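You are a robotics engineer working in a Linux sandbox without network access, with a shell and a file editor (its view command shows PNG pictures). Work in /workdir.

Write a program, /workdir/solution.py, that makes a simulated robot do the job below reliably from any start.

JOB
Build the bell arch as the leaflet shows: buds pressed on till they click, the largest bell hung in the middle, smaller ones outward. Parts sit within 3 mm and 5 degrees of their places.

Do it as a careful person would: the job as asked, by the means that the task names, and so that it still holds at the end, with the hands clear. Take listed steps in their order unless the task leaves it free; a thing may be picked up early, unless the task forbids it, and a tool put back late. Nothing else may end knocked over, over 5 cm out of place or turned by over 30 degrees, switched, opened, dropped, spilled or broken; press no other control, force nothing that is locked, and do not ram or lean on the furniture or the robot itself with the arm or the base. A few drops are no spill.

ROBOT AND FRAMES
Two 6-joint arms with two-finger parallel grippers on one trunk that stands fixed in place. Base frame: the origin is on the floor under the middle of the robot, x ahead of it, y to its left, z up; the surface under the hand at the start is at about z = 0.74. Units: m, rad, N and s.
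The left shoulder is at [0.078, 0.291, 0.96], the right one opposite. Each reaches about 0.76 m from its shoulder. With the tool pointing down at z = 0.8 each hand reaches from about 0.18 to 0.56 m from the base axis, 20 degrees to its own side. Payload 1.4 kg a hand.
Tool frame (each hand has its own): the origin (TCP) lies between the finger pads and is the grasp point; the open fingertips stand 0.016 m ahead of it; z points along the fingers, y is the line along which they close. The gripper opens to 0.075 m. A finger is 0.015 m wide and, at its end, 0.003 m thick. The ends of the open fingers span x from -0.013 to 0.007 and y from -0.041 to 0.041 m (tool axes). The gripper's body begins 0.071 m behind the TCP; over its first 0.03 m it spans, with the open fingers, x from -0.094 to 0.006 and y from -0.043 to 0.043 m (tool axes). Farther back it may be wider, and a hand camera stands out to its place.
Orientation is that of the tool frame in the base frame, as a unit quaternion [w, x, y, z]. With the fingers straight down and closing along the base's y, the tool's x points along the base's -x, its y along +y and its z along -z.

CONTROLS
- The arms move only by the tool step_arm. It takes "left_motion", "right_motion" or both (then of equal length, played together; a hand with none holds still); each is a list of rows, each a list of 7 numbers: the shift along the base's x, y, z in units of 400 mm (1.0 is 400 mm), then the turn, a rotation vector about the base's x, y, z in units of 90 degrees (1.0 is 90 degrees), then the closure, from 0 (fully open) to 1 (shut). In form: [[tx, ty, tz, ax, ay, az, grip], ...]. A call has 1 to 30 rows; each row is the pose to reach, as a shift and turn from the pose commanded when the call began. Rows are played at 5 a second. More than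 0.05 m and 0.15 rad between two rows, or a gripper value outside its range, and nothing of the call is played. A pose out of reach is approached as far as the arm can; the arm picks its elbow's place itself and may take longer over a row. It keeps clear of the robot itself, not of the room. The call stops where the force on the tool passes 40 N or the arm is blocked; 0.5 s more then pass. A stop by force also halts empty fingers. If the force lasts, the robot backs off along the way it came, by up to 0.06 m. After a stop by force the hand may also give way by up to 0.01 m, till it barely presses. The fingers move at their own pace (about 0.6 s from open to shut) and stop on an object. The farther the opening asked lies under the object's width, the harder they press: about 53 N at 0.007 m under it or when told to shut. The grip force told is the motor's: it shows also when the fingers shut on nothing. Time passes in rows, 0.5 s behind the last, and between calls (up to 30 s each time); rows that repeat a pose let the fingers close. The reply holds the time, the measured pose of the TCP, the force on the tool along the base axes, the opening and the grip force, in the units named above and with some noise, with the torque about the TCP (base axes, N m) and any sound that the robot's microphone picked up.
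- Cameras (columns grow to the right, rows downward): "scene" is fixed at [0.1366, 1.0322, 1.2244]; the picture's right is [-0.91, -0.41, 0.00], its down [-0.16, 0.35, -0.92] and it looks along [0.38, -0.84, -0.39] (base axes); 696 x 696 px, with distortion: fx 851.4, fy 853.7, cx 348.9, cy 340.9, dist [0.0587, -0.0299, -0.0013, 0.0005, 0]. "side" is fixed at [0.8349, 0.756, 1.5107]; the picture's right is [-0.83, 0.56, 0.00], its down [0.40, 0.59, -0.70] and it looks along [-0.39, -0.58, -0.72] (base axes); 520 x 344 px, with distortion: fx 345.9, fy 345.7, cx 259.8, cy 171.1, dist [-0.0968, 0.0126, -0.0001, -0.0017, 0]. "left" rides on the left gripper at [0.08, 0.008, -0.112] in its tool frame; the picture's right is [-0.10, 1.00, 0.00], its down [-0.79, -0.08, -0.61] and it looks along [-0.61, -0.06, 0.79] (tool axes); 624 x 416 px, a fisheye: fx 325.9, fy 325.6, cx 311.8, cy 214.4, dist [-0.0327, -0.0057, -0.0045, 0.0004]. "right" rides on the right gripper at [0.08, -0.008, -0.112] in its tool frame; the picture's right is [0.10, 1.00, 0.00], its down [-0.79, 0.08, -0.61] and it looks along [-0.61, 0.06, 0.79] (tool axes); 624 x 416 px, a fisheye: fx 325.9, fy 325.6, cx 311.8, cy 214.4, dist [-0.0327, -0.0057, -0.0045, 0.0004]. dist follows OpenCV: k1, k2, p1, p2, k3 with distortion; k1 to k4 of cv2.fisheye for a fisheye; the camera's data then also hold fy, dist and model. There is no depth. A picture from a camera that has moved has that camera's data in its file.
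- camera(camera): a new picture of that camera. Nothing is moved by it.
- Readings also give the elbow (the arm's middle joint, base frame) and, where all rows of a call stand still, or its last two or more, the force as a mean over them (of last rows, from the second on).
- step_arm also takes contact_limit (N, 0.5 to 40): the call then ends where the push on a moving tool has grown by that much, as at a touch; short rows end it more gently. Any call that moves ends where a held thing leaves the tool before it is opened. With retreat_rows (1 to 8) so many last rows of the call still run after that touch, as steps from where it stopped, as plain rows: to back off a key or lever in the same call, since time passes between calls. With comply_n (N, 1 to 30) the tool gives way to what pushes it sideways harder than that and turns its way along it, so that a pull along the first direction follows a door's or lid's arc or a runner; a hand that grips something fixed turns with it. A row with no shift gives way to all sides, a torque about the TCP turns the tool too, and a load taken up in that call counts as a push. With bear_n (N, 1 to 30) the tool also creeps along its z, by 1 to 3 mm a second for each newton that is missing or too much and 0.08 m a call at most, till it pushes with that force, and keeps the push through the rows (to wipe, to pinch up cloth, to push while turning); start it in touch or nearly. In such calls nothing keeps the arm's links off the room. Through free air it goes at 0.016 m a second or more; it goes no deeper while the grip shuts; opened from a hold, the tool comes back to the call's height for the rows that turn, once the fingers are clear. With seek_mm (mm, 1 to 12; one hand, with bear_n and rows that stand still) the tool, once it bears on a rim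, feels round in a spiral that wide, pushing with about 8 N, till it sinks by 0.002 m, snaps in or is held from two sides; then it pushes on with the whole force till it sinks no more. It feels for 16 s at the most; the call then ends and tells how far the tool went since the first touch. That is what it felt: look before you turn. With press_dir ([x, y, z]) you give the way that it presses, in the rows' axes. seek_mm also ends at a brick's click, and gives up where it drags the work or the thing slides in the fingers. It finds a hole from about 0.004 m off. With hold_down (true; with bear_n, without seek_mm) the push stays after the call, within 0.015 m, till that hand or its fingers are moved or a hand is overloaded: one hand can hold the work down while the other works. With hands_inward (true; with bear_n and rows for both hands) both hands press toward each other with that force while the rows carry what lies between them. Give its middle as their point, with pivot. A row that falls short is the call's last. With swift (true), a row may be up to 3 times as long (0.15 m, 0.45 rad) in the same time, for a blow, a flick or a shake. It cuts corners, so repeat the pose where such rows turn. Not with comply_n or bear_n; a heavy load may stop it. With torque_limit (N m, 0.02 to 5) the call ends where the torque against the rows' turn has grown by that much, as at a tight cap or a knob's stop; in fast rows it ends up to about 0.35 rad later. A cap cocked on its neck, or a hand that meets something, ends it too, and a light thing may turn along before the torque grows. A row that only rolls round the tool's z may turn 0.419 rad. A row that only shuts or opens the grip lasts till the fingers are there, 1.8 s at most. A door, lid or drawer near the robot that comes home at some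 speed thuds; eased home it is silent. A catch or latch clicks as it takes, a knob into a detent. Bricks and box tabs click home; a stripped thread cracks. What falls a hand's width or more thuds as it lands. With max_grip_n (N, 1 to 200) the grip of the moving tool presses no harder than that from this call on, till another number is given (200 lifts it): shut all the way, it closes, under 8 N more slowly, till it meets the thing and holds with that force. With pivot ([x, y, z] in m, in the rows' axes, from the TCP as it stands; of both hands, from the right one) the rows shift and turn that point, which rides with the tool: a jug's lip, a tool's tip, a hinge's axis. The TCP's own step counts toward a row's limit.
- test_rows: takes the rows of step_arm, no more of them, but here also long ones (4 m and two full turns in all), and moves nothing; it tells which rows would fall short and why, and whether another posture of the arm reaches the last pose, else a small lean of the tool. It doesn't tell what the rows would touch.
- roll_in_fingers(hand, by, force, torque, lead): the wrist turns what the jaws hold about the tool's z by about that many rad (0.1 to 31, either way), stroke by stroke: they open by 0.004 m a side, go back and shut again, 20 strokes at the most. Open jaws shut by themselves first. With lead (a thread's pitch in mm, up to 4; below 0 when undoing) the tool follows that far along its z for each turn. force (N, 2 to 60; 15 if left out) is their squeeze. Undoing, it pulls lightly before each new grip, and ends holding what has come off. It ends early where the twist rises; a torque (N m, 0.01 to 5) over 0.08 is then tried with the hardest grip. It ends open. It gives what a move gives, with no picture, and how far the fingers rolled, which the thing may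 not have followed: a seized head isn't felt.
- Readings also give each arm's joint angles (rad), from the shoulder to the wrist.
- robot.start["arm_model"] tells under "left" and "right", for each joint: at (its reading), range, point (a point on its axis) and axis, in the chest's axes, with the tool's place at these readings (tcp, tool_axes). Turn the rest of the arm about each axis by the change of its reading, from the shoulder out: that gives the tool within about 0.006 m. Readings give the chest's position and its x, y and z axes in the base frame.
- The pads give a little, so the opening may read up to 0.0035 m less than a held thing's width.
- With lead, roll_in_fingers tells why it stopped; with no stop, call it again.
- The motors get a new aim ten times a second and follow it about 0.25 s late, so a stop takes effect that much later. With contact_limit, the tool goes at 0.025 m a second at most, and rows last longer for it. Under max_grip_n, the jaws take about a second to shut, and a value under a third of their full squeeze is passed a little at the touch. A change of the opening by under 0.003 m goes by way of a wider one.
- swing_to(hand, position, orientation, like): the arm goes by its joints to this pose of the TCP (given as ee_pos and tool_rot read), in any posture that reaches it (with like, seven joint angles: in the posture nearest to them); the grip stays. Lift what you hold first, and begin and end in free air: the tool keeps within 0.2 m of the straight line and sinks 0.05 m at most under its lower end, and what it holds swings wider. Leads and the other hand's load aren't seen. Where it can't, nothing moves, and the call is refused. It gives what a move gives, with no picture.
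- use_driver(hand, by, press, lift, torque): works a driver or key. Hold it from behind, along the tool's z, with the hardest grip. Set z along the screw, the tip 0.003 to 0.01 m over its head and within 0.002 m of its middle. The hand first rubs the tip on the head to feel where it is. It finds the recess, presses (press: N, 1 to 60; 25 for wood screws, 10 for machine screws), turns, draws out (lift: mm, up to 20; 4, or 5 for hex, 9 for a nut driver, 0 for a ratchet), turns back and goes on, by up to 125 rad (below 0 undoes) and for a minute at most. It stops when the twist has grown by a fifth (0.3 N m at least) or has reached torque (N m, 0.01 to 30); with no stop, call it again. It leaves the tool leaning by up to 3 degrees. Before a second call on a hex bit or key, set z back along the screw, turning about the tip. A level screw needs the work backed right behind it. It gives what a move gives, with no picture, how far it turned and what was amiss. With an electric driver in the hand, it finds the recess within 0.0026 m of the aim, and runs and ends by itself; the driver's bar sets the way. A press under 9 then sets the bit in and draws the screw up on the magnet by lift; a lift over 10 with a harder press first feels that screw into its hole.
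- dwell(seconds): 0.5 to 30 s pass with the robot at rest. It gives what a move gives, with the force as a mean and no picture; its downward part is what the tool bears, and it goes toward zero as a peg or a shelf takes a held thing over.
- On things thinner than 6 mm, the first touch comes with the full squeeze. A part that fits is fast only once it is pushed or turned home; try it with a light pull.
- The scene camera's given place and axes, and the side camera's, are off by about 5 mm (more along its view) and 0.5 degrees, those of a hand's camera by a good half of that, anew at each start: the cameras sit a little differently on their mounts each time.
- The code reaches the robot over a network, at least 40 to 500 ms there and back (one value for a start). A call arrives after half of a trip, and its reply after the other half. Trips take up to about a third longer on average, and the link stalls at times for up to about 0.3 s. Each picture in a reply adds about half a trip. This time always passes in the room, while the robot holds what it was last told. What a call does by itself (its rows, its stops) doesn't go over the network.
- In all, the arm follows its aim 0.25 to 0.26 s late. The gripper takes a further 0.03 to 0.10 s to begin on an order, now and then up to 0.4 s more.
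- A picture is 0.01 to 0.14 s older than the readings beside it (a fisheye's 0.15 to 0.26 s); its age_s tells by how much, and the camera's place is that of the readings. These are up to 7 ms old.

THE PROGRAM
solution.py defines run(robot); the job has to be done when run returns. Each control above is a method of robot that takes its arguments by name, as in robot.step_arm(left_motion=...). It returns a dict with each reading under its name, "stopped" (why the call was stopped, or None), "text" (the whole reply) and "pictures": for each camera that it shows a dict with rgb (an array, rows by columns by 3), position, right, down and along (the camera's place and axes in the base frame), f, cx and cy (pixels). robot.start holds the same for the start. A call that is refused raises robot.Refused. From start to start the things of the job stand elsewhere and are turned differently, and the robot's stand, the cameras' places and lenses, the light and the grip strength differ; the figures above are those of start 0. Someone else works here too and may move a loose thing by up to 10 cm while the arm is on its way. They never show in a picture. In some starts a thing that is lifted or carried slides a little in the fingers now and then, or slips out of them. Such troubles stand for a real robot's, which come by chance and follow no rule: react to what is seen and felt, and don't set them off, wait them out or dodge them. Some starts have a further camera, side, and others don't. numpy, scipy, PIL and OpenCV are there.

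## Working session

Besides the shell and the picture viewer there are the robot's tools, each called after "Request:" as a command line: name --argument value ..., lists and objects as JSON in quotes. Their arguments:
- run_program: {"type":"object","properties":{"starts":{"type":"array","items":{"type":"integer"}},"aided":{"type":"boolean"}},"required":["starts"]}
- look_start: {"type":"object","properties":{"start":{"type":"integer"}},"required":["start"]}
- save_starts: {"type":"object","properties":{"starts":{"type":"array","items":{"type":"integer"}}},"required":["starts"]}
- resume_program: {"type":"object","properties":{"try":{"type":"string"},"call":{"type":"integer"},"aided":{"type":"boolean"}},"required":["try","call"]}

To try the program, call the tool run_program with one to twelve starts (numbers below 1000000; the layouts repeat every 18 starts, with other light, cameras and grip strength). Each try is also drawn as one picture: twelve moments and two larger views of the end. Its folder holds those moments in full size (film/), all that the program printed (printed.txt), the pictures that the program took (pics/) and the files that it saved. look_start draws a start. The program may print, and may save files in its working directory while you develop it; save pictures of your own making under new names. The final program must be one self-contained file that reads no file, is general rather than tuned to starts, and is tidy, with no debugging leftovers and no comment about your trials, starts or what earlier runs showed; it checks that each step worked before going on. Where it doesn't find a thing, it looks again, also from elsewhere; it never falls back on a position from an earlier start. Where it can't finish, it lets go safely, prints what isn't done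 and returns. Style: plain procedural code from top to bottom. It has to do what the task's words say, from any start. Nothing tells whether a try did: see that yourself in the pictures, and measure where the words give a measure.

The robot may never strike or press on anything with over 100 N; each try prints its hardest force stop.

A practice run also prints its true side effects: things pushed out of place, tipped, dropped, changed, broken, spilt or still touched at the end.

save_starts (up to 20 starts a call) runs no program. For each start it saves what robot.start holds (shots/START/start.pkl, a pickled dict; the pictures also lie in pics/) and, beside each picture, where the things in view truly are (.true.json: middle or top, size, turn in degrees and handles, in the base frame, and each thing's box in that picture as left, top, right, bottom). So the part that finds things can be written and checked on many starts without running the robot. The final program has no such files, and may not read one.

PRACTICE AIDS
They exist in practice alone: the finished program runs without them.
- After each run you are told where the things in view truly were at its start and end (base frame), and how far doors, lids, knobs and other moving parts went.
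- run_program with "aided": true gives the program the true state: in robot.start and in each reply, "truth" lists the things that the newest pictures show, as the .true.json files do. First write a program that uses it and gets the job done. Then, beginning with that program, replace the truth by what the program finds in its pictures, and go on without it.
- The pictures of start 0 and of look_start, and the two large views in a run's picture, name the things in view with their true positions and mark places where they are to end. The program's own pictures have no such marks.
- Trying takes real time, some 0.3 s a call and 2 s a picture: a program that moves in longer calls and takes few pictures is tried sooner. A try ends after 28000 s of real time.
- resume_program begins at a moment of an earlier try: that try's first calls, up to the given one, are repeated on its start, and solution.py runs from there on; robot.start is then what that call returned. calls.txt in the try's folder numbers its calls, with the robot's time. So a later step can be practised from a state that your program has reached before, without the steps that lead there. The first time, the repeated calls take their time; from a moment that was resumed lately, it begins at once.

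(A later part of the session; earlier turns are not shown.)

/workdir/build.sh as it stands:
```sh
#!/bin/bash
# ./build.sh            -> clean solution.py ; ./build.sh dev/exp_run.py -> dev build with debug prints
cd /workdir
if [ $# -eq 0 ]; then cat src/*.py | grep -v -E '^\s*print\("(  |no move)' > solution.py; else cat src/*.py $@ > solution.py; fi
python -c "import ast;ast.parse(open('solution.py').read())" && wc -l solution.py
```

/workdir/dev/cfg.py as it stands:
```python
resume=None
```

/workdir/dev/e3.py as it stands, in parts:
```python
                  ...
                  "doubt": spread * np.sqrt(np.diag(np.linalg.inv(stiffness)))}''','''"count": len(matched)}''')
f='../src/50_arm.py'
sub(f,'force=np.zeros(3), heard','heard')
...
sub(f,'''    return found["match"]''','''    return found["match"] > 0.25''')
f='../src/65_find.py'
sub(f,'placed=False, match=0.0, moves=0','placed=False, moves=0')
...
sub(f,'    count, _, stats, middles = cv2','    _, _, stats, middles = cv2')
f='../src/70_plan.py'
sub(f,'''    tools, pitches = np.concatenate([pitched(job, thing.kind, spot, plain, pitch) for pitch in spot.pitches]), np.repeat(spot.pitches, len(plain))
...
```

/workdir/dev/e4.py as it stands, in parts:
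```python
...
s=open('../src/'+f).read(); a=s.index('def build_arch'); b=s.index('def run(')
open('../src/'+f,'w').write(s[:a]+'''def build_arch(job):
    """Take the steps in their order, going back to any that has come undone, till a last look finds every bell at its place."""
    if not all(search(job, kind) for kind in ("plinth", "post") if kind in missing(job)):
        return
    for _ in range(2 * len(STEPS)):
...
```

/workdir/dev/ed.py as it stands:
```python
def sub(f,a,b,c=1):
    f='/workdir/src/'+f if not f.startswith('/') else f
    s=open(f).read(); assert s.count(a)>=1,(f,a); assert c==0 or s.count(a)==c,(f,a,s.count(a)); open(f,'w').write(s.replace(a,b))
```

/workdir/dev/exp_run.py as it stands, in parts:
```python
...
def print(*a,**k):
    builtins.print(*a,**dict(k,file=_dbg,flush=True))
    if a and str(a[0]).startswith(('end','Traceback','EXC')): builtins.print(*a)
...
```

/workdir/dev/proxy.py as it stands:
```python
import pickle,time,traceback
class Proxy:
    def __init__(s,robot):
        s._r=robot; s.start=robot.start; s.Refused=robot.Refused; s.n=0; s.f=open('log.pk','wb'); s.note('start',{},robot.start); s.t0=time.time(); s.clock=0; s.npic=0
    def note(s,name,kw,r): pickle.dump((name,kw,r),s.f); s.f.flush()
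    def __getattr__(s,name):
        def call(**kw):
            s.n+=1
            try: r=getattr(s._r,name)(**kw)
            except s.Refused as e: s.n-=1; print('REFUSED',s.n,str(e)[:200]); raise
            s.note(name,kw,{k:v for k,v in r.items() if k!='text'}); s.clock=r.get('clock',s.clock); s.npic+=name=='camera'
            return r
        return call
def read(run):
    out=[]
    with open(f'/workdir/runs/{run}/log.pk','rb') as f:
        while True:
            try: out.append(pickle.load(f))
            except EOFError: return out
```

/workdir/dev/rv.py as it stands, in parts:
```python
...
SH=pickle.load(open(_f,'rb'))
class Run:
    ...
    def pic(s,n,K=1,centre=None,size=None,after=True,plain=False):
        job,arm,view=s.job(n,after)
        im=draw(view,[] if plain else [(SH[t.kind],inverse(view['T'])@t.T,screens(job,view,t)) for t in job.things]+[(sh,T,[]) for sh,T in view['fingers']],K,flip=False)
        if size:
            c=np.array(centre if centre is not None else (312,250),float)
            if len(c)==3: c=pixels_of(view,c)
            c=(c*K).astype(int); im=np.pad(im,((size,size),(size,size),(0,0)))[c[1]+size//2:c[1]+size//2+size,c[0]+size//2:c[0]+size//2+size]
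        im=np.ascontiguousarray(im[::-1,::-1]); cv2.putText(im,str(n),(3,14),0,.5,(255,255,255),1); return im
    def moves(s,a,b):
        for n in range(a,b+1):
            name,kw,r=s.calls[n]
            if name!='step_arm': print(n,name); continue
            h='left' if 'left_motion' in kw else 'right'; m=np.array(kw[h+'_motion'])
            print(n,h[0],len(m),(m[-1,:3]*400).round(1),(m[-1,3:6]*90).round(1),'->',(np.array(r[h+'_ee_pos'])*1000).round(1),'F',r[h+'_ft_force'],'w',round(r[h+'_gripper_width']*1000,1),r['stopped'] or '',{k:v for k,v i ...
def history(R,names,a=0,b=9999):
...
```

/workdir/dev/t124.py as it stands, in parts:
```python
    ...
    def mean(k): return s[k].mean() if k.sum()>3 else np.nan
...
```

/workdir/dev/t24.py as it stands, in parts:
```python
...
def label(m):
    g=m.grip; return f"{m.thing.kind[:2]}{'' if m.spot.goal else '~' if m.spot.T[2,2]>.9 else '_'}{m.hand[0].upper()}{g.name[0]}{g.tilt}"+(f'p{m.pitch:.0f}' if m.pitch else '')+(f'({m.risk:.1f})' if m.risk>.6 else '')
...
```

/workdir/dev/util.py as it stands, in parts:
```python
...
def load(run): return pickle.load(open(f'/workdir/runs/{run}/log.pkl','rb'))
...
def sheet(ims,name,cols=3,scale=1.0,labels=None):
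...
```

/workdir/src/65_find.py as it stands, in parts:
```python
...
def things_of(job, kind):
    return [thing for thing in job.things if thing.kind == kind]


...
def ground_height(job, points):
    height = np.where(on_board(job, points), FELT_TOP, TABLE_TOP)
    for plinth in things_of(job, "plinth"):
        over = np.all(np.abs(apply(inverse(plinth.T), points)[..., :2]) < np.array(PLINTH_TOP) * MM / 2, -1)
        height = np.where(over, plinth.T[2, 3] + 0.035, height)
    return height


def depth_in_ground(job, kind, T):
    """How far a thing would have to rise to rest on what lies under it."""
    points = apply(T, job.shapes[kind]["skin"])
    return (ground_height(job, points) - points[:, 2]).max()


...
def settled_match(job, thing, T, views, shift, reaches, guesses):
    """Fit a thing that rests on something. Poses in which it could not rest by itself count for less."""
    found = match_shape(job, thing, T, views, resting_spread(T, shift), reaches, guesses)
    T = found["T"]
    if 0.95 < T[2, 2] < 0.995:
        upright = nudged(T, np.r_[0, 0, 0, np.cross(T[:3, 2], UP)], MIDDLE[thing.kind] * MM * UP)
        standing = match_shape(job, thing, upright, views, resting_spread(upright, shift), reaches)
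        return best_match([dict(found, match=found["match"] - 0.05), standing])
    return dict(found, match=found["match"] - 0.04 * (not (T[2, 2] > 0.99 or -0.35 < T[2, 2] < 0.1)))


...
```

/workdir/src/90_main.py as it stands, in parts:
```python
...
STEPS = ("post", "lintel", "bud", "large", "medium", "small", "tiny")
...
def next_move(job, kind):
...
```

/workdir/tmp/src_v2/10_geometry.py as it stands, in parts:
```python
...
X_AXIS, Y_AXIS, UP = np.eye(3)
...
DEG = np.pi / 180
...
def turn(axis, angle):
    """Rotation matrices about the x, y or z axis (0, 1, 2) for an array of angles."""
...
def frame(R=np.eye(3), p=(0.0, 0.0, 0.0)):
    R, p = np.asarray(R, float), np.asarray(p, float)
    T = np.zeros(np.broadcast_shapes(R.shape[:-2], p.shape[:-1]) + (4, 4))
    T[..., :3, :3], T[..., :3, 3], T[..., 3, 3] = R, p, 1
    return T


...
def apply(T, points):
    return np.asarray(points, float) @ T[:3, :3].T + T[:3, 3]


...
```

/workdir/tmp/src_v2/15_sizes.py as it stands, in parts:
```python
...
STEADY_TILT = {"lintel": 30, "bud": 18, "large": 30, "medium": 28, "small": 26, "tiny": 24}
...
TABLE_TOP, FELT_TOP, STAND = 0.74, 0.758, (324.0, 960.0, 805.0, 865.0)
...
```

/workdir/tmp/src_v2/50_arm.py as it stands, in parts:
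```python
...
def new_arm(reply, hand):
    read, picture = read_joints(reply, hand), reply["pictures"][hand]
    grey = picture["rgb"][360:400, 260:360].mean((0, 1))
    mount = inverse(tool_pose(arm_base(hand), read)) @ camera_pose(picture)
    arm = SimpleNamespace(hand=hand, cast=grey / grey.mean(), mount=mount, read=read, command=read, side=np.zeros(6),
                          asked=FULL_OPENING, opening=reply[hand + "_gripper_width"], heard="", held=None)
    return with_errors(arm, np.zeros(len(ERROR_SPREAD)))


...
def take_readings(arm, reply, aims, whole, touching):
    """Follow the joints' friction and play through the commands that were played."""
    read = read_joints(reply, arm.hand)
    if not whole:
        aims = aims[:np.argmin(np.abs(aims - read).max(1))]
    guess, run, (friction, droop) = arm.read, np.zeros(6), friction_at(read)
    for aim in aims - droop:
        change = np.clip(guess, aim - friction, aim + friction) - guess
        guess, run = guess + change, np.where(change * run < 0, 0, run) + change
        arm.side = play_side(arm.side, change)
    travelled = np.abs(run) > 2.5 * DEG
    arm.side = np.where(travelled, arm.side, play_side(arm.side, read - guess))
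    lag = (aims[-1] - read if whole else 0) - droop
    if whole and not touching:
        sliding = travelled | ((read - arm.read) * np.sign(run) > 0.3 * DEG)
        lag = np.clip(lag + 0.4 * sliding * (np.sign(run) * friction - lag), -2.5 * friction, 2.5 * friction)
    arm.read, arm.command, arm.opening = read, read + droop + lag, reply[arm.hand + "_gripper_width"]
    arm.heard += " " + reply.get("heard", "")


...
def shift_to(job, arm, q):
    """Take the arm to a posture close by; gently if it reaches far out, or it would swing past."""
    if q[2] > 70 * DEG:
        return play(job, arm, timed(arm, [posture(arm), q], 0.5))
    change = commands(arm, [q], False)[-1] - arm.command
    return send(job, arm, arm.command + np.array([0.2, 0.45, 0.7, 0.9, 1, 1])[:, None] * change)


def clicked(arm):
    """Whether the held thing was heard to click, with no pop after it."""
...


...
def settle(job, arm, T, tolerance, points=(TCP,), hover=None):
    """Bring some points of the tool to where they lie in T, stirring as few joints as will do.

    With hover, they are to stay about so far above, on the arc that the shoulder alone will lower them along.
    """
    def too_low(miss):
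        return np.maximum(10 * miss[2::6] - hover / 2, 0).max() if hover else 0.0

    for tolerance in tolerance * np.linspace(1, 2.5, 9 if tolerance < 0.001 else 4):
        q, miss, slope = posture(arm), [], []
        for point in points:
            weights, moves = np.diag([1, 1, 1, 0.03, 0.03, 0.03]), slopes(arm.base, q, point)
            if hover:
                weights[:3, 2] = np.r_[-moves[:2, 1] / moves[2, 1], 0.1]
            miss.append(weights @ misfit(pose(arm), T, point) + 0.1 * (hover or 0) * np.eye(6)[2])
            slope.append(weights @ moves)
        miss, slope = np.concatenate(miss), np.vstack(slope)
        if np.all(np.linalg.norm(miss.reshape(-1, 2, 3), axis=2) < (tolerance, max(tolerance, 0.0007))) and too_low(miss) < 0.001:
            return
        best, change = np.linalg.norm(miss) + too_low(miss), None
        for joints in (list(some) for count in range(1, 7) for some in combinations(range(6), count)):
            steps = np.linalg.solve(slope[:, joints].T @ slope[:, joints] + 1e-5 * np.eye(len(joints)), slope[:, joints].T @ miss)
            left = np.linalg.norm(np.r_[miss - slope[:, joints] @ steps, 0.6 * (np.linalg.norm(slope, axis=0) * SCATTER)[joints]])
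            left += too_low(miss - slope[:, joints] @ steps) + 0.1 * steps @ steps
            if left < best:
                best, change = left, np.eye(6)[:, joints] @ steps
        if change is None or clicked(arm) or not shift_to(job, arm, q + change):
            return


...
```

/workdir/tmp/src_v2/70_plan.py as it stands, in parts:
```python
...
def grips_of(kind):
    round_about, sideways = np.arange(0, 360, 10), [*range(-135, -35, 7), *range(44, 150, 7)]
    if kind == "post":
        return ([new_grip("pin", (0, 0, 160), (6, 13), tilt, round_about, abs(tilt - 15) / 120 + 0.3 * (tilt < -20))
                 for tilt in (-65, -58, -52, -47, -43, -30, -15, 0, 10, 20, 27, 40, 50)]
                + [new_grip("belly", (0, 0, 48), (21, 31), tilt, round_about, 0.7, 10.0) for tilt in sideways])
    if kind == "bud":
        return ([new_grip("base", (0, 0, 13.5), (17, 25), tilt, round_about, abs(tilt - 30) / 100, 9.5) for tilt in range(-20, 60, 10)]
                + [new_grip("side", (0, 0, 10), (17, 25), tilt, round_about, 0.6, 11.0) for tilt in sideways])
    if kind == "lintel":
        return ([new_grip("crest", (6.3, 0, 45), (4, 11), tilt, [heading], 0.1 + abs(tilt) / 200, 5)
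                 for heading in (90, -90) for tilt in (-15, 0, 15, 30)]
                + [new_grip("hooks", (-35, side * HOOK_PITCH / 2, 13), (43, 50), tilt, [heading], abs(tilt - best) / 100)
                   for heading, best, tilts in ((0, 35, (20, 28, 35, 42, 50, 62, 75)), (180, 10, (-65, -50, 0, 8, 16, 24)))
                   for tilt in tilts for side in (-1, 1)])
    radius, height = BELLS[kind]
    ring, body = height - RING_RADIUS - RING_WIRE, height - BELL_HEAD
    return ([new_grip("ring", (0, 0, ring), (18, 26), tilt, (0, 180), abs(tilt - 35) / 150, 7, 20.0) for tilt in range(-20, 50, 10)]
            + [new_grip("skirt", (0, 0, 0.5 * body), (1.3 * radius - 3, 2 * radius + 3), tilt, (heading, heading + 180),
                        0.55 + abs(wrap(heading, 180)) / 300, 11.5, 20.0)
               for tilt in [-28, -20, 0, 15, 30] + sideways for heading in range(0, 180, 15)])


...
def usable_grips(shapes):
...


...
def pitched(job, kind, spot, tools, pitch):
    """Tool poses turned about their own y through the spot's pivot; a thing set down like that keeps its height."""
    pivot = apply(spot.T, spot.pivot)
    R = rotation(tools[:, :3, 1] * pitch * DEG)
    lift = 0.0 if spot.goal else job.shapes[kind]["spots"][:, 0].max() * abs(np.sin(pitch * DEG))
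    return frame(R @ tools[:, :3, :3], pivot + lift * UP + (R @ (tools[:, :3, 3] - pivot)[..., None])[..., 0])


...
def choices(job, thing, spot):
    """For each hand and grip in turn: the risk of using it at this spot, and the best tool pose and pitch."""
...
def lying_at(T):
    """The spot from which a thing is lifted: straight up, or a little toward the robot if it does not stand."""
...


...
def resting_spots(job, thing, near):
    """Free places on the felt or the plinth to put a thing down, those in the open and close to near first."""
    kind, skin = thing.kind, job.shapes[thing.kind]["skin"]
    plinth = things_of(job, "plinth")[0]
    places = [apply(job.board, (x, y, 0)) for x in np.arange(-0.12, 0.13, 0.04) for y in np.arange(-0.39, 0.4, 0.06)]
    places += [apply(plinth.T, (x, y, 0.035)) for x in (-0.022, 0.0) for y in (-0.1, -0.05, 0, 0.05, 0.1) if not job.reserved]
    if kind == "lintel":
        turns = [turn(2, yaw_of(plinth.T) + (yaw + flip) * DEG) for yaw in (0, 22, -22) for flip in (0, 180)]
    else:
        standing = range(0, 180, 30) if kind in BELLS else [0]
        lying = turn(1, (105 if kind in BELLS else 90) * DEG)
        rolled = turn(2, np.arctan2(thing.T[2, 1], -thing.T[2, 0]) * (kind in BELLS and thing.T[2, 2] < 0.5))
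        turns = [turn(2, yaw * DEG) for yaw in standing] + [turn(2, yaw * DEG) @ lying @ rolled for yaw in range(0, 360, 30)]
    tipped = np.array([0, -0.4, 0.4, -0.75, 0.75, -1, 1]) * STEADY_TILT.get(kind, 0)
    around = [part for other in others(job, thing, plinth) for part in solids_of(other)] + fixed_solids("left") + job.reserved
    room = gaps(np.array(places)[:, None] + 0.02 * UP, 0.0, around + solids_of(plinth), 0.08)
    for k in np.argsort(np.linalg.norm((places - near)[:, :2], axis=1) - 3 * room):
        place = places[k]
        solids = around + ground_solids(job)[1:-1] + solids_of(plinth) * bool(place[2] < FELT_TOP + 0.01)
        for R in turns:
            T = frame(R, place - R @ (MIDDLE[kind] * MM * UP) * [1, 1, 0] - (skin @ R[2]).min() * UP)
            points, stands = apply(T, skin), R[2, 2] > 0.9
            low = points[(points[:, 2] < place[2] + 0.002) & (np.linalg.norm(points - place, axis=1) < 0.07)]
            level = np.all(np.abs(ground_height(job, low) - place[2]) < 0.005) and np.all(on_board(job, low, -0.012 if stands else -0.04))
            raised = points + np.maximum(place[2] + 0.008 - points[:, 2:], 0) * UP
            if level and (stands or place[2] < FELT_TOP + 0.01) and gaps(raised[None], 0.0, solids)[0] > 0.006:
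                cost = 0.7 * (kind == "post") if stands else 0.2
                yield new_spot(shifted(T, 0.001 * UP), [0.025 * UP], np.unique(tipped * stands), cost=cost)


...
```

View /workdir/tmp/a.png

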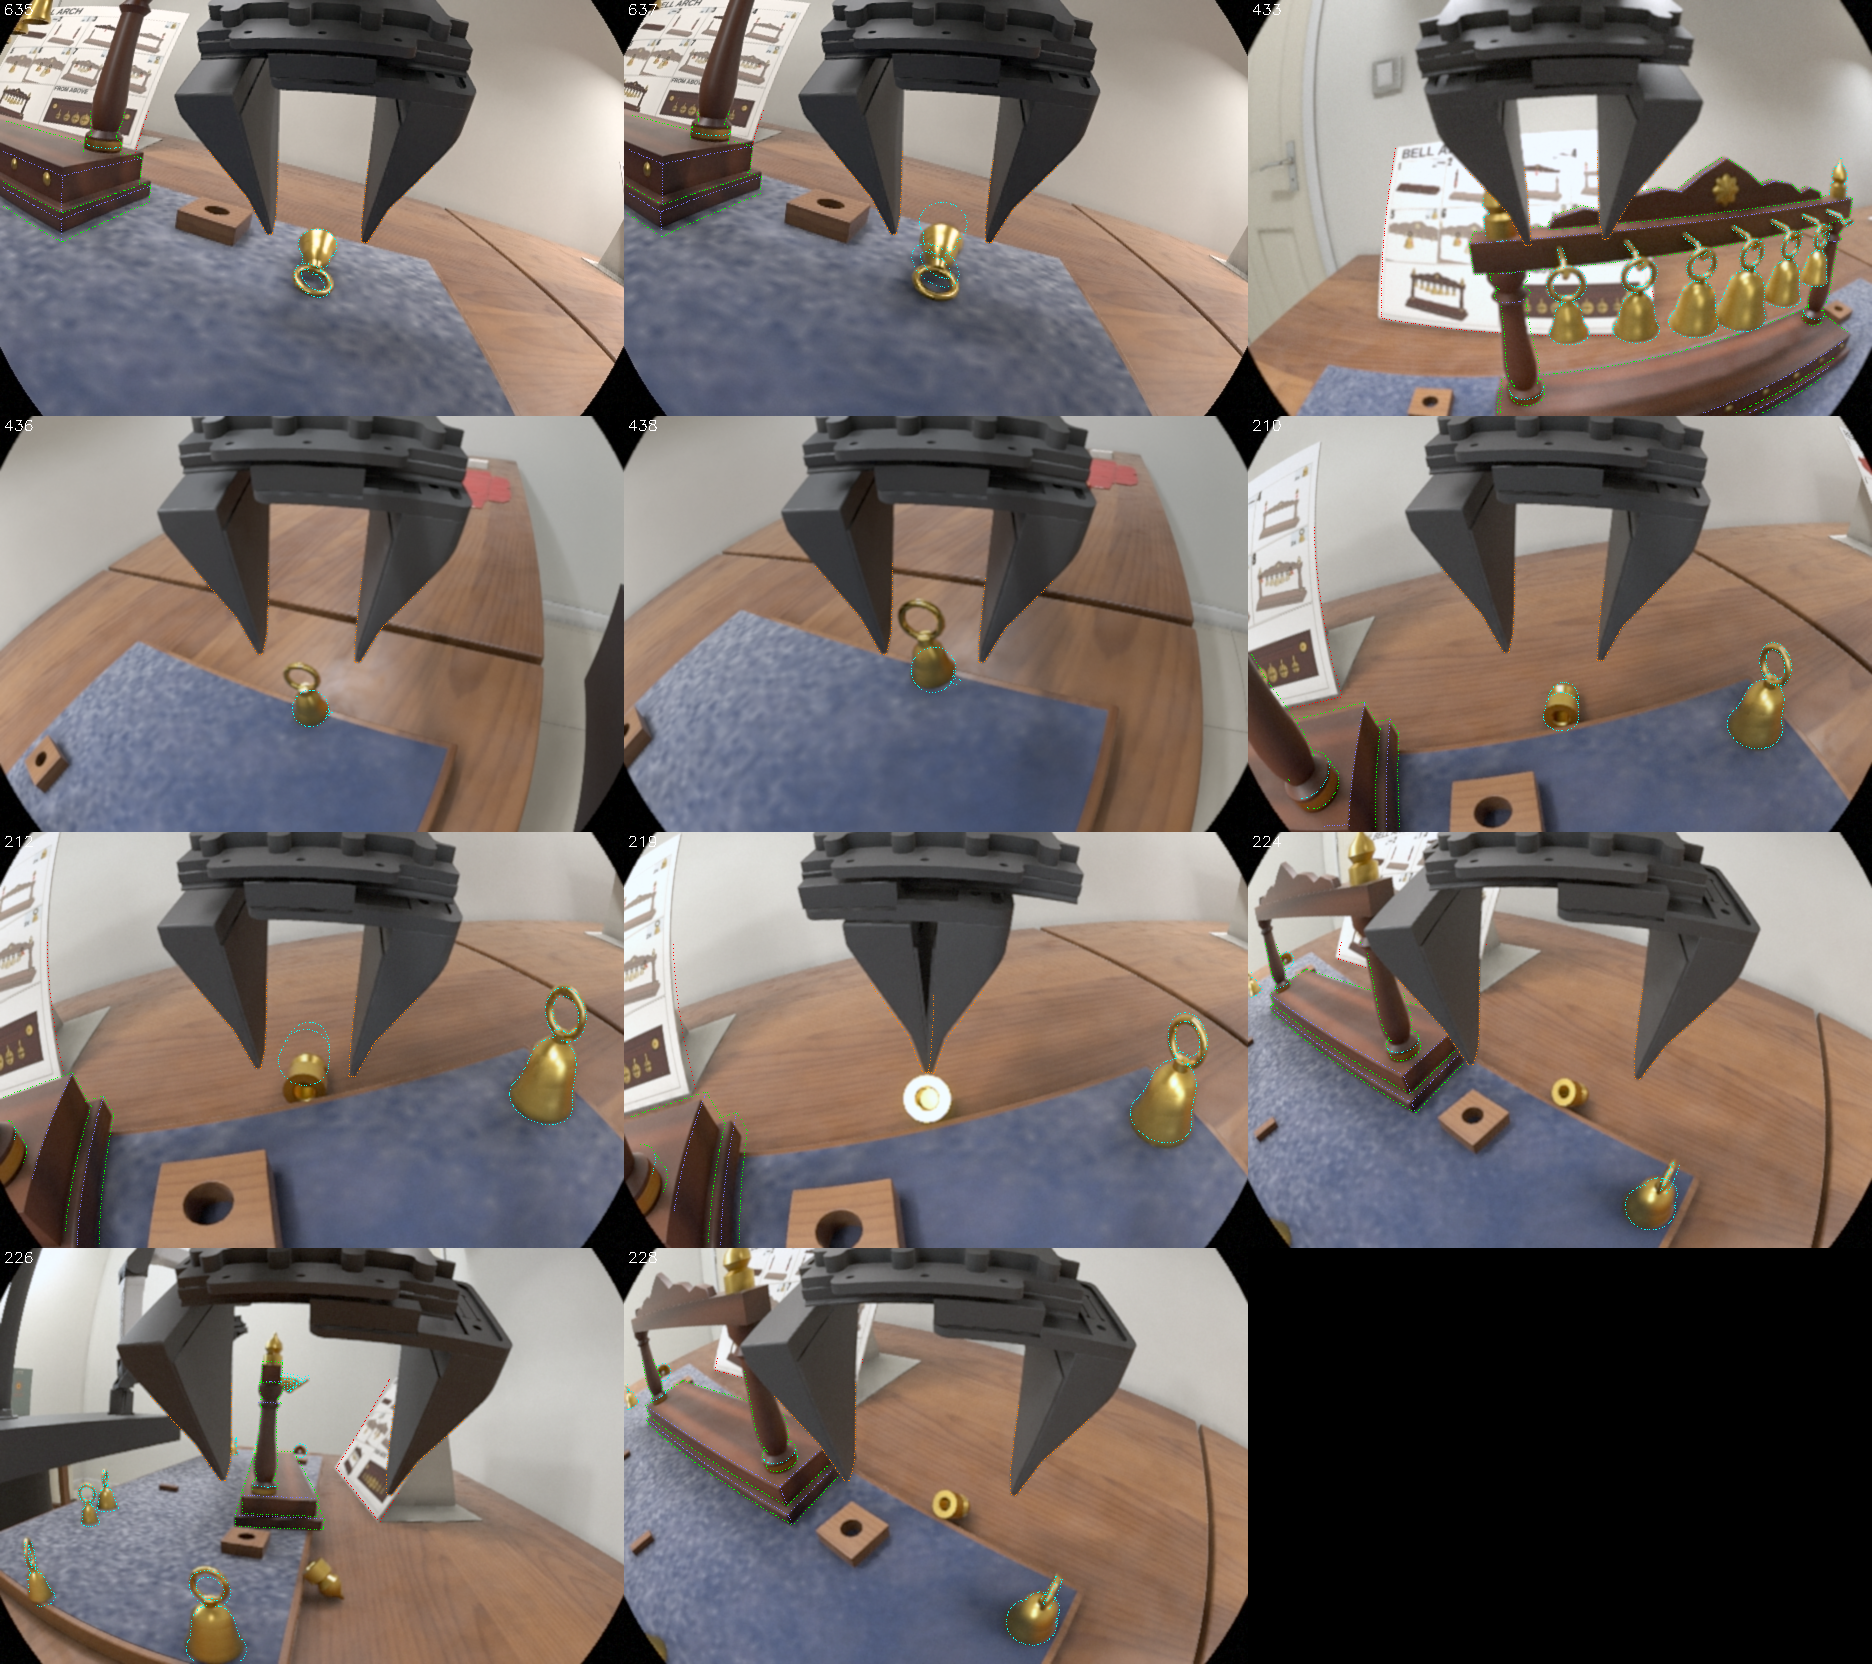

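```bash
cd /workdir/dev; cat t24.py; cat > t131.py <<'E'
from rv import *
R=Run('026_start182')
for n in (226,230,232,239,243,247):
    job=R.job(n,True)[0]; job.grips=usable_grips(SH)
    b=[t for t in things_of(job,'bud') if not t.placed]
    if not b: print(n,'none'); continue
    b=b[0]; c=choices(job,b,lying_at(b.T)); k=np.argmin(c.risks); G=job.grips['bud']
    print(n,(b.T[:3,3]*1000).round(),b.T[:3,2],'depth',round(depth_in_ground(job,'bud',b.T)*1000,1),[(G[k%len(G)].name,G[k%len(G)].tilt,round(c.risks[k],1)) for k in np.argsort(c.risks)[:4]])
R=Run('026_start183')
for n in (633,635,637):
  for after in (0,1):
    job,arm,v=R.job(n,after); b=[t for t in things_of(job,'tiny') if abs(t.T[1,3]+.27)<.03][0]
    print(n,after,(b.T[:3,3]*1000).round(),b.T[:3,2],'depth',round(depth_in_ground(job,'tiny',b.T)*1000,1))
R=Run('026_start119')
for n in (28,433,436,438,445):
    if n not in R.views: continue
    job,arm,v=R.job(n,n>30); b=[t for t in things_of(job,'tiny') if abs(t.T[1,3]+.38)<.03]
    if b: b=b[0]; print(n,(b.T[:3,3]*1000).round(),b.T[:3,2],'depth',round(depth_in_ground(job,'tiny',b.T)*1000,1))
E
python t131.py; head -1 ../runs/026_start119/dbg.txt
```

```text
from top import *
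def label(m):
    g=m.grip; return f"{m.thing.kind[:2]}{'' if m.spot.goal else '~' if m.spot.T[2,2]>.9 else '_'}{m.hand[0].upper()}{g.name[0]}{g.tilt}"+(f'p{m.pitch:.0f}' if m.pitch else '')+(f'({m.risk:.1f})' if m.risk>.6 else '')
def simulate(n,job=None,until=None):
    job=job or load_world(n); out=[]; t0=time.time()
    for kind in STEPS:
        if kind==until: return job
        for it in range(12):
            if all(t.placed for t in things_of(job,kind)): break
            m=next_move(job,kind)
            if m is None:
                t=[t for t in things_of(job,kind) if not t.placed][0]; g=goals_of(job,kind)[0]
                out.append(f'{kind}:FAIL(take{np.isfinite(choices(job,t,lying_at(t.T)).risks).sum()},leave{np.isfinite(choices(job,t,g).risks).sum()})'); t.T,t.placed,t.slot=g.T,True,g.slot; continue
            out.append(label(m)); m.thing.T=m.spot.T; m.thing.moves+=1
            if m.spot.goal: m.thing.placed,m.thing.slot=True,m.spot.slot
    print(n,f'{time.time()-t0:.0f}s',*out,flush=True)
if __name__=='__main__':
    for n in [int(a) for a in sys.argv[1:]]: simulate(n)
226 none
230 [543. -94. 771.] [ 0.65  0.13 -0.75] depth 0.0 [('side', 149, np.float64(0.2)), ('side', 142, np.float64(2.3)), ('base', -20, np.float64(inf)), ('base', -10, np.float64(inf))]
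232 [543. -87. 773.] [ 0.73 -0.14 -0.67] depth -5.0 [('side', 149, np.float64(0.2)), ('side', 142, np.float64(0.2)), ('base', -20, np.float64(inf)), ('base', -10, np.float64(inf))]
239 none
243 none
247 none
633 0 [ 397. -271.  772.] [-0.97  0.   -0.26] depth -1.0
633 1 [ 395. -272.  772.] [-0.97 -0.04 -0.26] depth -1.5
635 0 [ 395. -272.  772.] [-0.97 -0.04 -0.26] depth -1.5
635 1 [ 402. -271.  773.] [-0.97 -0.03 -0.24] depth -3.7
637 0 [ 402. -271.  773.] [-0.97 -0.03 -0.24] depth -3.7
637 1 [ 386. -269.  789.] [-0.97 -0.02 -0.23] depth -19.1
433 [ 326. -385.  762.] [ 0.24 -0.55 -0.8 ] depth 12.8
436 [ 326. -384.  762.] [ 0.24 -0.56 -0.79] depth 13.0
438 [ 327. -385.  761.] [ 0.22 -0.58 -0.78] depth 13.6
found [('lea', 0), ('pli', 71), ('lin', 58), ('pos', 52), ('med', 54), ('sma', 53), ('bud', 53), ('bud', 54), ('med', 53), ('lar', 54), ('sma', 53), ('tin', 51), ('tin', 52), ('pos', 41)] missing []
```

```bash
cd /workdir/dev && cp -r ../src ../tmp/src_v3 && cat > /tmp/e.py <<'E'
import sys; sys.path.insert(0,'/workdir/dev')
from ed import sub
sub('70_plan.py','''0.6, 11.0) for tilt in sideways])''','''0.6, 11.0) for tilt in sideways + [*range(157, 220, 8)]])''')
sub('70_plan.py','''    lift = 0.0 if spot.goal else job.shapes[kind]["spots"][:, 0].max() * abs(np.sin(pitch * DEG))
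    return frame(R @ tools[:, :3, :3], pivot + lift * UP + (R @ (tools[:, :3, 3] - pivot)[..., None])[..., 0])
''','''    skin = apply(spot.T, job.shapes[kind]["skin"]) - pivot
    lift = (not spot.goal) * (skin[:, 2].min() - (R[:, 2] @ skin.T).min(1))
    return frame(R @ tools[:, :3, :3], pivot + lift[:, None] * UP + (R @ (tools[:, :3, 3] - pivot)[..., None])[..., 0])
''')
sub('70_plan.py','''    tipped = np.array([0, -0.4, 0.4, -0.75, 0.75, -1, 1]) * STEADY_TILT.get(kind, 0)
''','''    tipped = np.array([0, -0.4, 0.4, -0.75, 0.75, -1, 1]) * STEADY_TILT.get(kind, 0)
    slanted = np.array([0, -20, 20, -40, 40]) * (kind in STEPS[2:] and (thing.T[2, 2] < -0.4 or 0.2 < thing.T[2, 2] < 0.95))
''')
sub('70_plan.py','np.unique(tipped * stands), cost=cost)','np.unique(tipped if stands else slanted), cost=cost)')
sub('70_plan.py','''"""Free places on the felt or the plinth to put a thing down, those in the open and close to near first."""''','''"""Free places on the felt or the plinth to put a thing down, those in the open and close to near first.

    A small thing that leans on something may be let go at a slant, to settle on its side.
    """''')
E
python /tmp/e.py; cat > t132.py <<'E'
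from rv import *
from t24 import label
job0=pickle.load(open('../runs/026_start182/state230.pkl','rb')); rng=np.random.default_rng(int(sys.argv[1]))
G=usable_grips(SH); out=[]
for it in range(int(sys.argv[2])):
    job=SimpleNamespace(shapes=SH,grips={k:list(v) for k,v in G.items()},**copy.deepcopy(job0)); job.refused=[]
    b=[t for t in things_of(job,'bud') if not t.placed][0]
    if it:
        tilt=rng.choice([131,131,120,50,60]); yaw=rng.uniform(-35,35)+(0 if tilt>90 else 180); y=rng.uniform(-.42,-.22)*rng.choice([1,-1])
        Rm=turn(2,yaw*DEG)@turn(1,tilt*DEG); p=apply(job.board,(0.1595+(0.010 if tilt>90 else 0.03),y,0)); p[2]=TABLE_TOP-(SH['bud']['skin']@Rm[2]).min(); b.T=frame(Rm,p)
    t0=time.time(); m=next_move(job,'bud')
    print((b.T[:3,3]*1000).round(),b.T[:3,2],'take',round(choices(job,b,lying_at(b.T)).risks.min(),1),m and label(m),round(time.time()-t0),flush=True)
E
(timeout 200 python t132.py 0 12 > ../tmp/o0 2>&1 & SRC=/workdir/tmp/src_v3 timeout 200 python t132.py 0 12 > ../tmp/o1 2>&1; wait); cat ../tmp/o0; echo old; cat ../tmp/o1
```

```text
[543. -94. 771.] [ 0.65  0.13 -0.75] take 0.2 bu_Rs157p20(1.6) 32
[561. 623. 749.] [-0.83  0.24  0.5 ] take 0.4 buLb-20(0.7) 6
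[546. -27. 768.] [ 0.7   0.28 -0.66] take 0.2 bu_Rs157p20(1.6) 34
[542. 522. 762.] [ 0.83  0.24 -0.5 ] take 0.2 bu_Ls157p20(1.6) 30
[541. 630. 762.] [ 0.8   0.33 -0.5 ] take 0.2 bu_Ls149p20(1.6) 31
[542. 485. 768.] [ 0.64 -0.41 -0.66] take 0.2 bu_Ls173p40(2.1) 45
[ 566. -101.  749.] [-0.78 -0.37  0.5 ] take 0.1 bu~Rb-20(0.6) 7
old
[543. -94. 771.] [ 0.65  0.13 -0.75] take 0.2 bu_Rs142(3.5) 46
[561. 623. 749.] [-0.83  0.24  0.5 ] take 0.4 buLb-20(0.7) 6
[546. -27. 768.] [ 0.7   0.28 -0.66] take 0.4 None 49
[542. 522. 762.] [ 0.83  0.24 -0.5 ] take 0.3 None 47
[541. 630. 762.] [ 0.8   0.33 -0.5 ] take 0.2 bu_Ls142(2.2) 42
[542. 485. 768.] [ 0.64 -0.41 -0.66] take inf None 0
[ 566. -101.  749.] [-0.78 -0.37  0.5 ] take 0.1 bu~Rb-20(0.6) 4
```

```bash
cd /workdir/dev && cat > t133.py <<'E'
from rv import *
for f in sorted(glob.glob('../runs/026*/log.pk')):
    run=f.split('/')[2]; R=Run(run); out=[]
    for n,(name,kw,r) in R.calls.items():
        if name=='step_arm':
            h='left' if 'left_motion' in kw else 'right'; F=np.array(r[h+'_ft_force'])
            if F[2]>17 or np.linalg.norm(F)>24: out.append(f"{n}:{[v['by'][-1] for k,v in R.views.items() if k<n][-1]}{F.round().astype(int).tolist()}")
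    print(run,*out,flush=True)
E
python t133.py
```

```text
026_start119 440:approach[-9, 5, 26] 441:approach[-12, 6, 35]
026_start182
026_start183
026_start188 235:approach[-11, -9, 17] 236:approach[-13, -9, 19] 237:approach[-14, -9, 21]
026_start198
026_start199
026_start201 435:approach[-12, 2, 18]
026_start204
026_start206
026_start208
026_start209
026_start213
```

```bash
cd /workdir/dev && cat > /tmp/e.py <<'E'
import sys; sys.path.insert(0,'/workdir/dev')
from ed import sub
sub('65_find.py','''    return dict(found, match=found["match"] - 0.04 * (not (T[2, 2] > 0.99 or -0.35 < T[2, 2] < 0.1)))
''','''    points = apply(T, job.shapes[thing.kind]["skin"])
    sunk = (points[:, 2] < ground_height(job, points) - 0.006).mean() * (T[2, 2] < 0.95)
    return dict(found, match=found["match"] - 0.04 * (not (T[2, 2] > 0.99 or -0.35 < T[2, 2] < 0.1)) - 0.3 * sunk)
''')
sub('50_arm.py','''heard="", held=None)''','''heard="", held=None, bearing=False)''')
sub('50_arm.py','''    arm.heard += " " + reply.get("heard", "")
''','''    arm.heard, arm.bearing = arm.heard + " " + reply.get("heard", ""), reply[arm.hand + "_ft_force"][2] > 17
''')
sub('50_arm.py','''        if change is None or clicked(arm) or not shift_to(job, arm, q + change):''','''        if change is None or clicked(arm) or arm.bearing and miss[2] < 0 or not shift_to(job, arm, q + change):''')
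E
python /tmp/e.py; A="026_start119 026_start183 026_start182 026_start199 026_start204 026_start208 026_start198 023_start113 023_start133"; B="026_start209 026_start201 026_start213 023_start112 023_start117 023_start125 023_start140 023_start138 023_start139"; (timeout 560 python sv2.py $A > ../tmp/o0 2>&1 & timeout 560 python sv2.py $B > ../tmp/o1 2>&1; wait); cat ../tmp/o0 ../tmp/o1
```

```text
026_start119 40s lea pli lin pos med sma bud bud med lar sma tin tin pos MISSING 
026_start183 30s lea pli lin pos lar bud sma med bud tin sma med tin pos MISSING 
026_start182 25s lea pli lin pos pos med tin med bud sma sma bud lar tin MISSING 
026_start199 47s lea pli lin pos pos bud med sma lar tin med tin bud sma MISSING 
026_start204 26s lea pli lin pos pos sma bud tin tin bud sma lar med med MISSING 
026_start208 34s lea pli lin pos pos lar med bud tin med tin sma bud sma MISSING 
026_start198 24s lea pli lin pos pos sma med tin bud lar tin med[!d7 t104/106 y0] bud sma MISSING 
023_start113 30s lea[!d9000 t0/0 y-6] pli lin pos pos tin bud lar bud med tin sma med sma MISSING 
023_start133 23s lea pli lin pos pos bud sma lar med bud tin med tin sma MISSING 
026_start209 34s lea pli lin pos med sma bud bud tin lar med sma tin pos MISSING 
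026_start201 37s lea pli lin pos lar tin bud bud sma med sma med tin pos MISSING 
026_start213 27s lea pli lin pos pos lar bud sma sma tin tin med bud med MISSING 
023_start112 23s lea pli lin pos pos tin med tin lar sma bud sma bud med MISSING 
023_start117 22s lea pli lin pos pos bud tin bud sma med med tin lar sma MISSING 
023_start125 33s lea pli lin pos pos med sma med tin bud sma tin lar bud MISSING 
023_start140 23s lea pli lin pos pos bud tin sma tin lar med sma med bud MISSING 
023_start138 24s lea pli lin pos pos med sma lar tin bud bud tin sma med[!d6 t106/106 y0] MISSING 
023_start139 23s lea pli lin pos med bud tin tin sma med lar bud sma pos MISSING 
```

```bash
cd /workdir; printf "resume=('026_start182',230)\nstop='large'\n" > dev/cfg.py; python - <<'E'
import pickle,sys
from types import SimpleNamespace
f='/workdir/runs/026_start182/state230.pkl'; s=pickle.load(open(f,'rb'))
for a in s['arms'].values(): a.bearing=False
pickle.dump(s,open(f,'wb'))
E
./build.sh dev/exp_run.py
```

```text
2579 solution.py
```

Request:
resume_program --try "026_start182" --call 230 --aided true

```text
start 182: the program ran to its end; ended at 599 s after 87 calls; force stops 1, the hardest at 40 N; side effects: none; picture: runs/027_start182/film.png
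truly, at the start (base frame, m): rosewood plinth middle [0.459, 0.2, 0.775], turned 101.0 degrees; turned post middle [0.526, 0.557, 0.847], turned 59.0 degrees; turned post middle [0.432, -0.178, 0.847], turned 116.0 degrees; lintel middle [0.29, 0.209, 0.799], turned -90.0 degrees; tiny brass bell middle [0.289, -0.066, 0.78], turned -146.0 degrees; small brass bell middle [0.286, 0.511, 0.783], turned 148.0 degrees; medium brass bell middle [0.492, -0.193, 0.786], turned 3.0 degrees; large brass bell middle [0.457, 0.701, 0.752], turned -4.0 degrees; medium brass bell middle [0.347, 0.562, 0.786], turned -80.0 degrees; small brass bell middle [0.274, -0.012, 0.783], turned 115.0 degrees; tiny brass bell middle [0.355, -0.21, 0.78], turned -51.0 degrees; brass bud middle [0.426, 0.548, 0.778], turned 46.0 degrees; brass bud middle [0.568, -0.093, 0.75], turned 76.0 degrees; blue felt board middle [0.374, 0.21, 0.755], turned -90.0 degrees
truly, at the end (base frame, m): rosewood plinth middle [0.46, 0.2, 0.775], turned 101.0 degrees; turned post middle [0.41, 0.358, 0.862], turned 38.0 degrees; turned post middle [0.474, 0.035, 0.862], turned 138.0 degrees; lintel middle [0.46, 0.2, 0.95], turned 101.0 degrees; tiny brass bell middle [0.289, -0.066, 0.78], turned -146.0 degrees; small brass bell middle [0.286, 0.511, 0.783], turned 148.0 degrees; medium brass bell middle [0.492, -0.193, 0.786], turned 3.0 degrees; large brass bell middle [0.457, 0.701, 0.752], turned -4.0 degrees; medium brass bell middle [0.347, 0.562, 0.786], turned -80.0 degrees; small brass bell middle [0.274, -0.012, 0.783], turned 115.0 degrees; tiny brass bell middle [0.355, -0.21, 0.78], turned -51.0 degrees; brass bud middle [0.474, 0.035, 0.961], turned -63.0 degrees; brass bud middle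 [0.41, 0.358, 0.961], turned 147.0 degrees; blue felt board middle [0.374, 0.21, 0.755], turned -90.0 degrees; bell arch leaflet middle [0.69, 0.342, 0.873], turned -82.0 degrees
EXC stop
end 317 599.2 339 left ['large', 'medium', 'small', 'tiny']
```

```bash
cd /workdir; cat runs/027_start182/dbg.txt; cd dev; cat > t134.py <<'E'
from rv import *
R=Run('027_start182'); off=0
print(min(R.calls),max(R.calls)); 
for n,(name,kw,r) in R.calls.items():
    if r.get('stopped'): print(n,r['stopped'][:80],[v['by'] for k,v in R.views.items() if k<n][-1]); R.moves(n-4,n+2); N=n
history(R,['bud'])
ns=sorted(R.views); print(ns)
sheet([R.pic(n,after=False) for n in ns[:12]],'a',3)
E
python t134.py
```

```text
#230 t0 r31 bud rest right side 157 p20.0 m1.6 from [553. -92. 760.]
  take [-0.9 -0.3 -1.8] 23.3
#250 t465 r113 bud rest left side -100 p0.0 m1.3 from [300. 247. 773.]
  take [ 5.1 -2.7 -2.1] 21.1
#272 t526 r193 bud rest left side -44 p-13.5 m0.8 from [372. 476. 769.]
  take [ 1.  -0.1 -0.3] 20.7
#290 t560 r247 bud goal -1 left base 30 p0.0 m0.2 from [294. 360. 777.]
  take [-0.   0.2  0.3] 20.4
  lower 0 0 True [0.  0.7 6.1] [-4.7 -0.3 -1.4] []
  press [-0.2  0.1  4.5] [-0.5  0.8  2. ] []
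  press [-4.9 -1.9  4.8] [4.5 2.8 2.1] ['snap']
  check bud 0.56 93 [0.4 1.3 1. ] [-0.2 -0.  -0. ]
#317 t599 r338 large rest left skirt 121 p0.0 m1.4 from [456. 690. 756.]
EXC stop
end 317 599.2 339 left ['large', 'medium', 'small', 'tiny']
1 317
260 stopped in row 2 (left hand): the force on the tool passed its limit at 40 N (th ['do_move', 'take', 'approach']
256 camera
257 l 3 [  3.3  -0.3 -17.4] [-0.  -0.2 -0.9] -> [291.2 239.9 786.2] F [0.3, -2.4, 2.9] w 39.6   
258 l 3 [  1.6   0.8 -11.6] [-0.2 -0.1  0.2] -> [290.5 241.2 779. ] F [-4.9, -1.9, 17.0] w 39.6   
259 l 3 [ 4.4 -3.2 -0.8] [-0.4 -0.7 -0.2] -> [290.8 241.1 778.7] F [-9.2, -2.3, 20.5] w 39.6   
260 l 2 [ 3.4 -1.7  5.2] [-0.5 -1.   0. ] -> [289.3 241.9 778.3] F [-1.3, -0.7, 3.4] w 24.1 stopped in row 2 (left hand): the force on the tool passed its limit at 40 N (the readings are from after the stop); the commanded pose is now the measured one {'stops so far': '1, the hardest at 40 N', 'stopped in row 2 (left hand)': 'the force on the tool passed its limit at 40 N (the readings are from after the stop); the commanded pose is now the measured one'} {'max_grip_n': 200.0}
261 l 2 [-0.  0. -0.] [0. 0. 0.] -> [289.4 241.9 778.4] F [-1.0, -0.2, 0.5] w 21.1  {'stops so far': '1, the hardest at 40 N'} {'max_grip_n': 200.0}
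262 l 2 [-0.  0. -0.] [0. 0. 0.] -> [289.4 241.9 778.4] F [-0.9, -0.2, 0.9] w 21.1  {'stops so far': '1, the hardest at 40 N'} {'max_grip_n': 200.0}
232 rass bud [474, 35, 961] -63.0 0 | 232 rass bud [556, -92, 754] 104.0 131 | 241 rass bud [544, -92, 785] 101.0 131 | 244 rass bud [300, 249, 789] 162.0 95 | 250 rass bud [303, 254, 768] 161.0 95 | 264 rass bud [288, 259, 803] 160.0 95 | 267 rass bud [371, 478, 791] -59.0 91 | 272 rass bud [368, 475, 768] -55.0 95 | 283 rass bud [355, 473, 801] -56.0 94 | 285 rass bud [294, 359, 797] -91.0 16 | 290 rass bud [296, 362, 778] -92.0 0 | 301 rass bud [297, 361, 814] -92.0 0 | 304 rass bud [410, 358, 988] 148.0 0 | 306 rass bud [409, 361, 985] 148.0 1 | 317 rass bud [410, 358, 961] 147.0 0 | 
[232, 234, 241, 244, 250, 254, 256, 264, 267, 272, 274, 276, 283, 285, 290, 292, 295, 301, 304, 306, 317]
```

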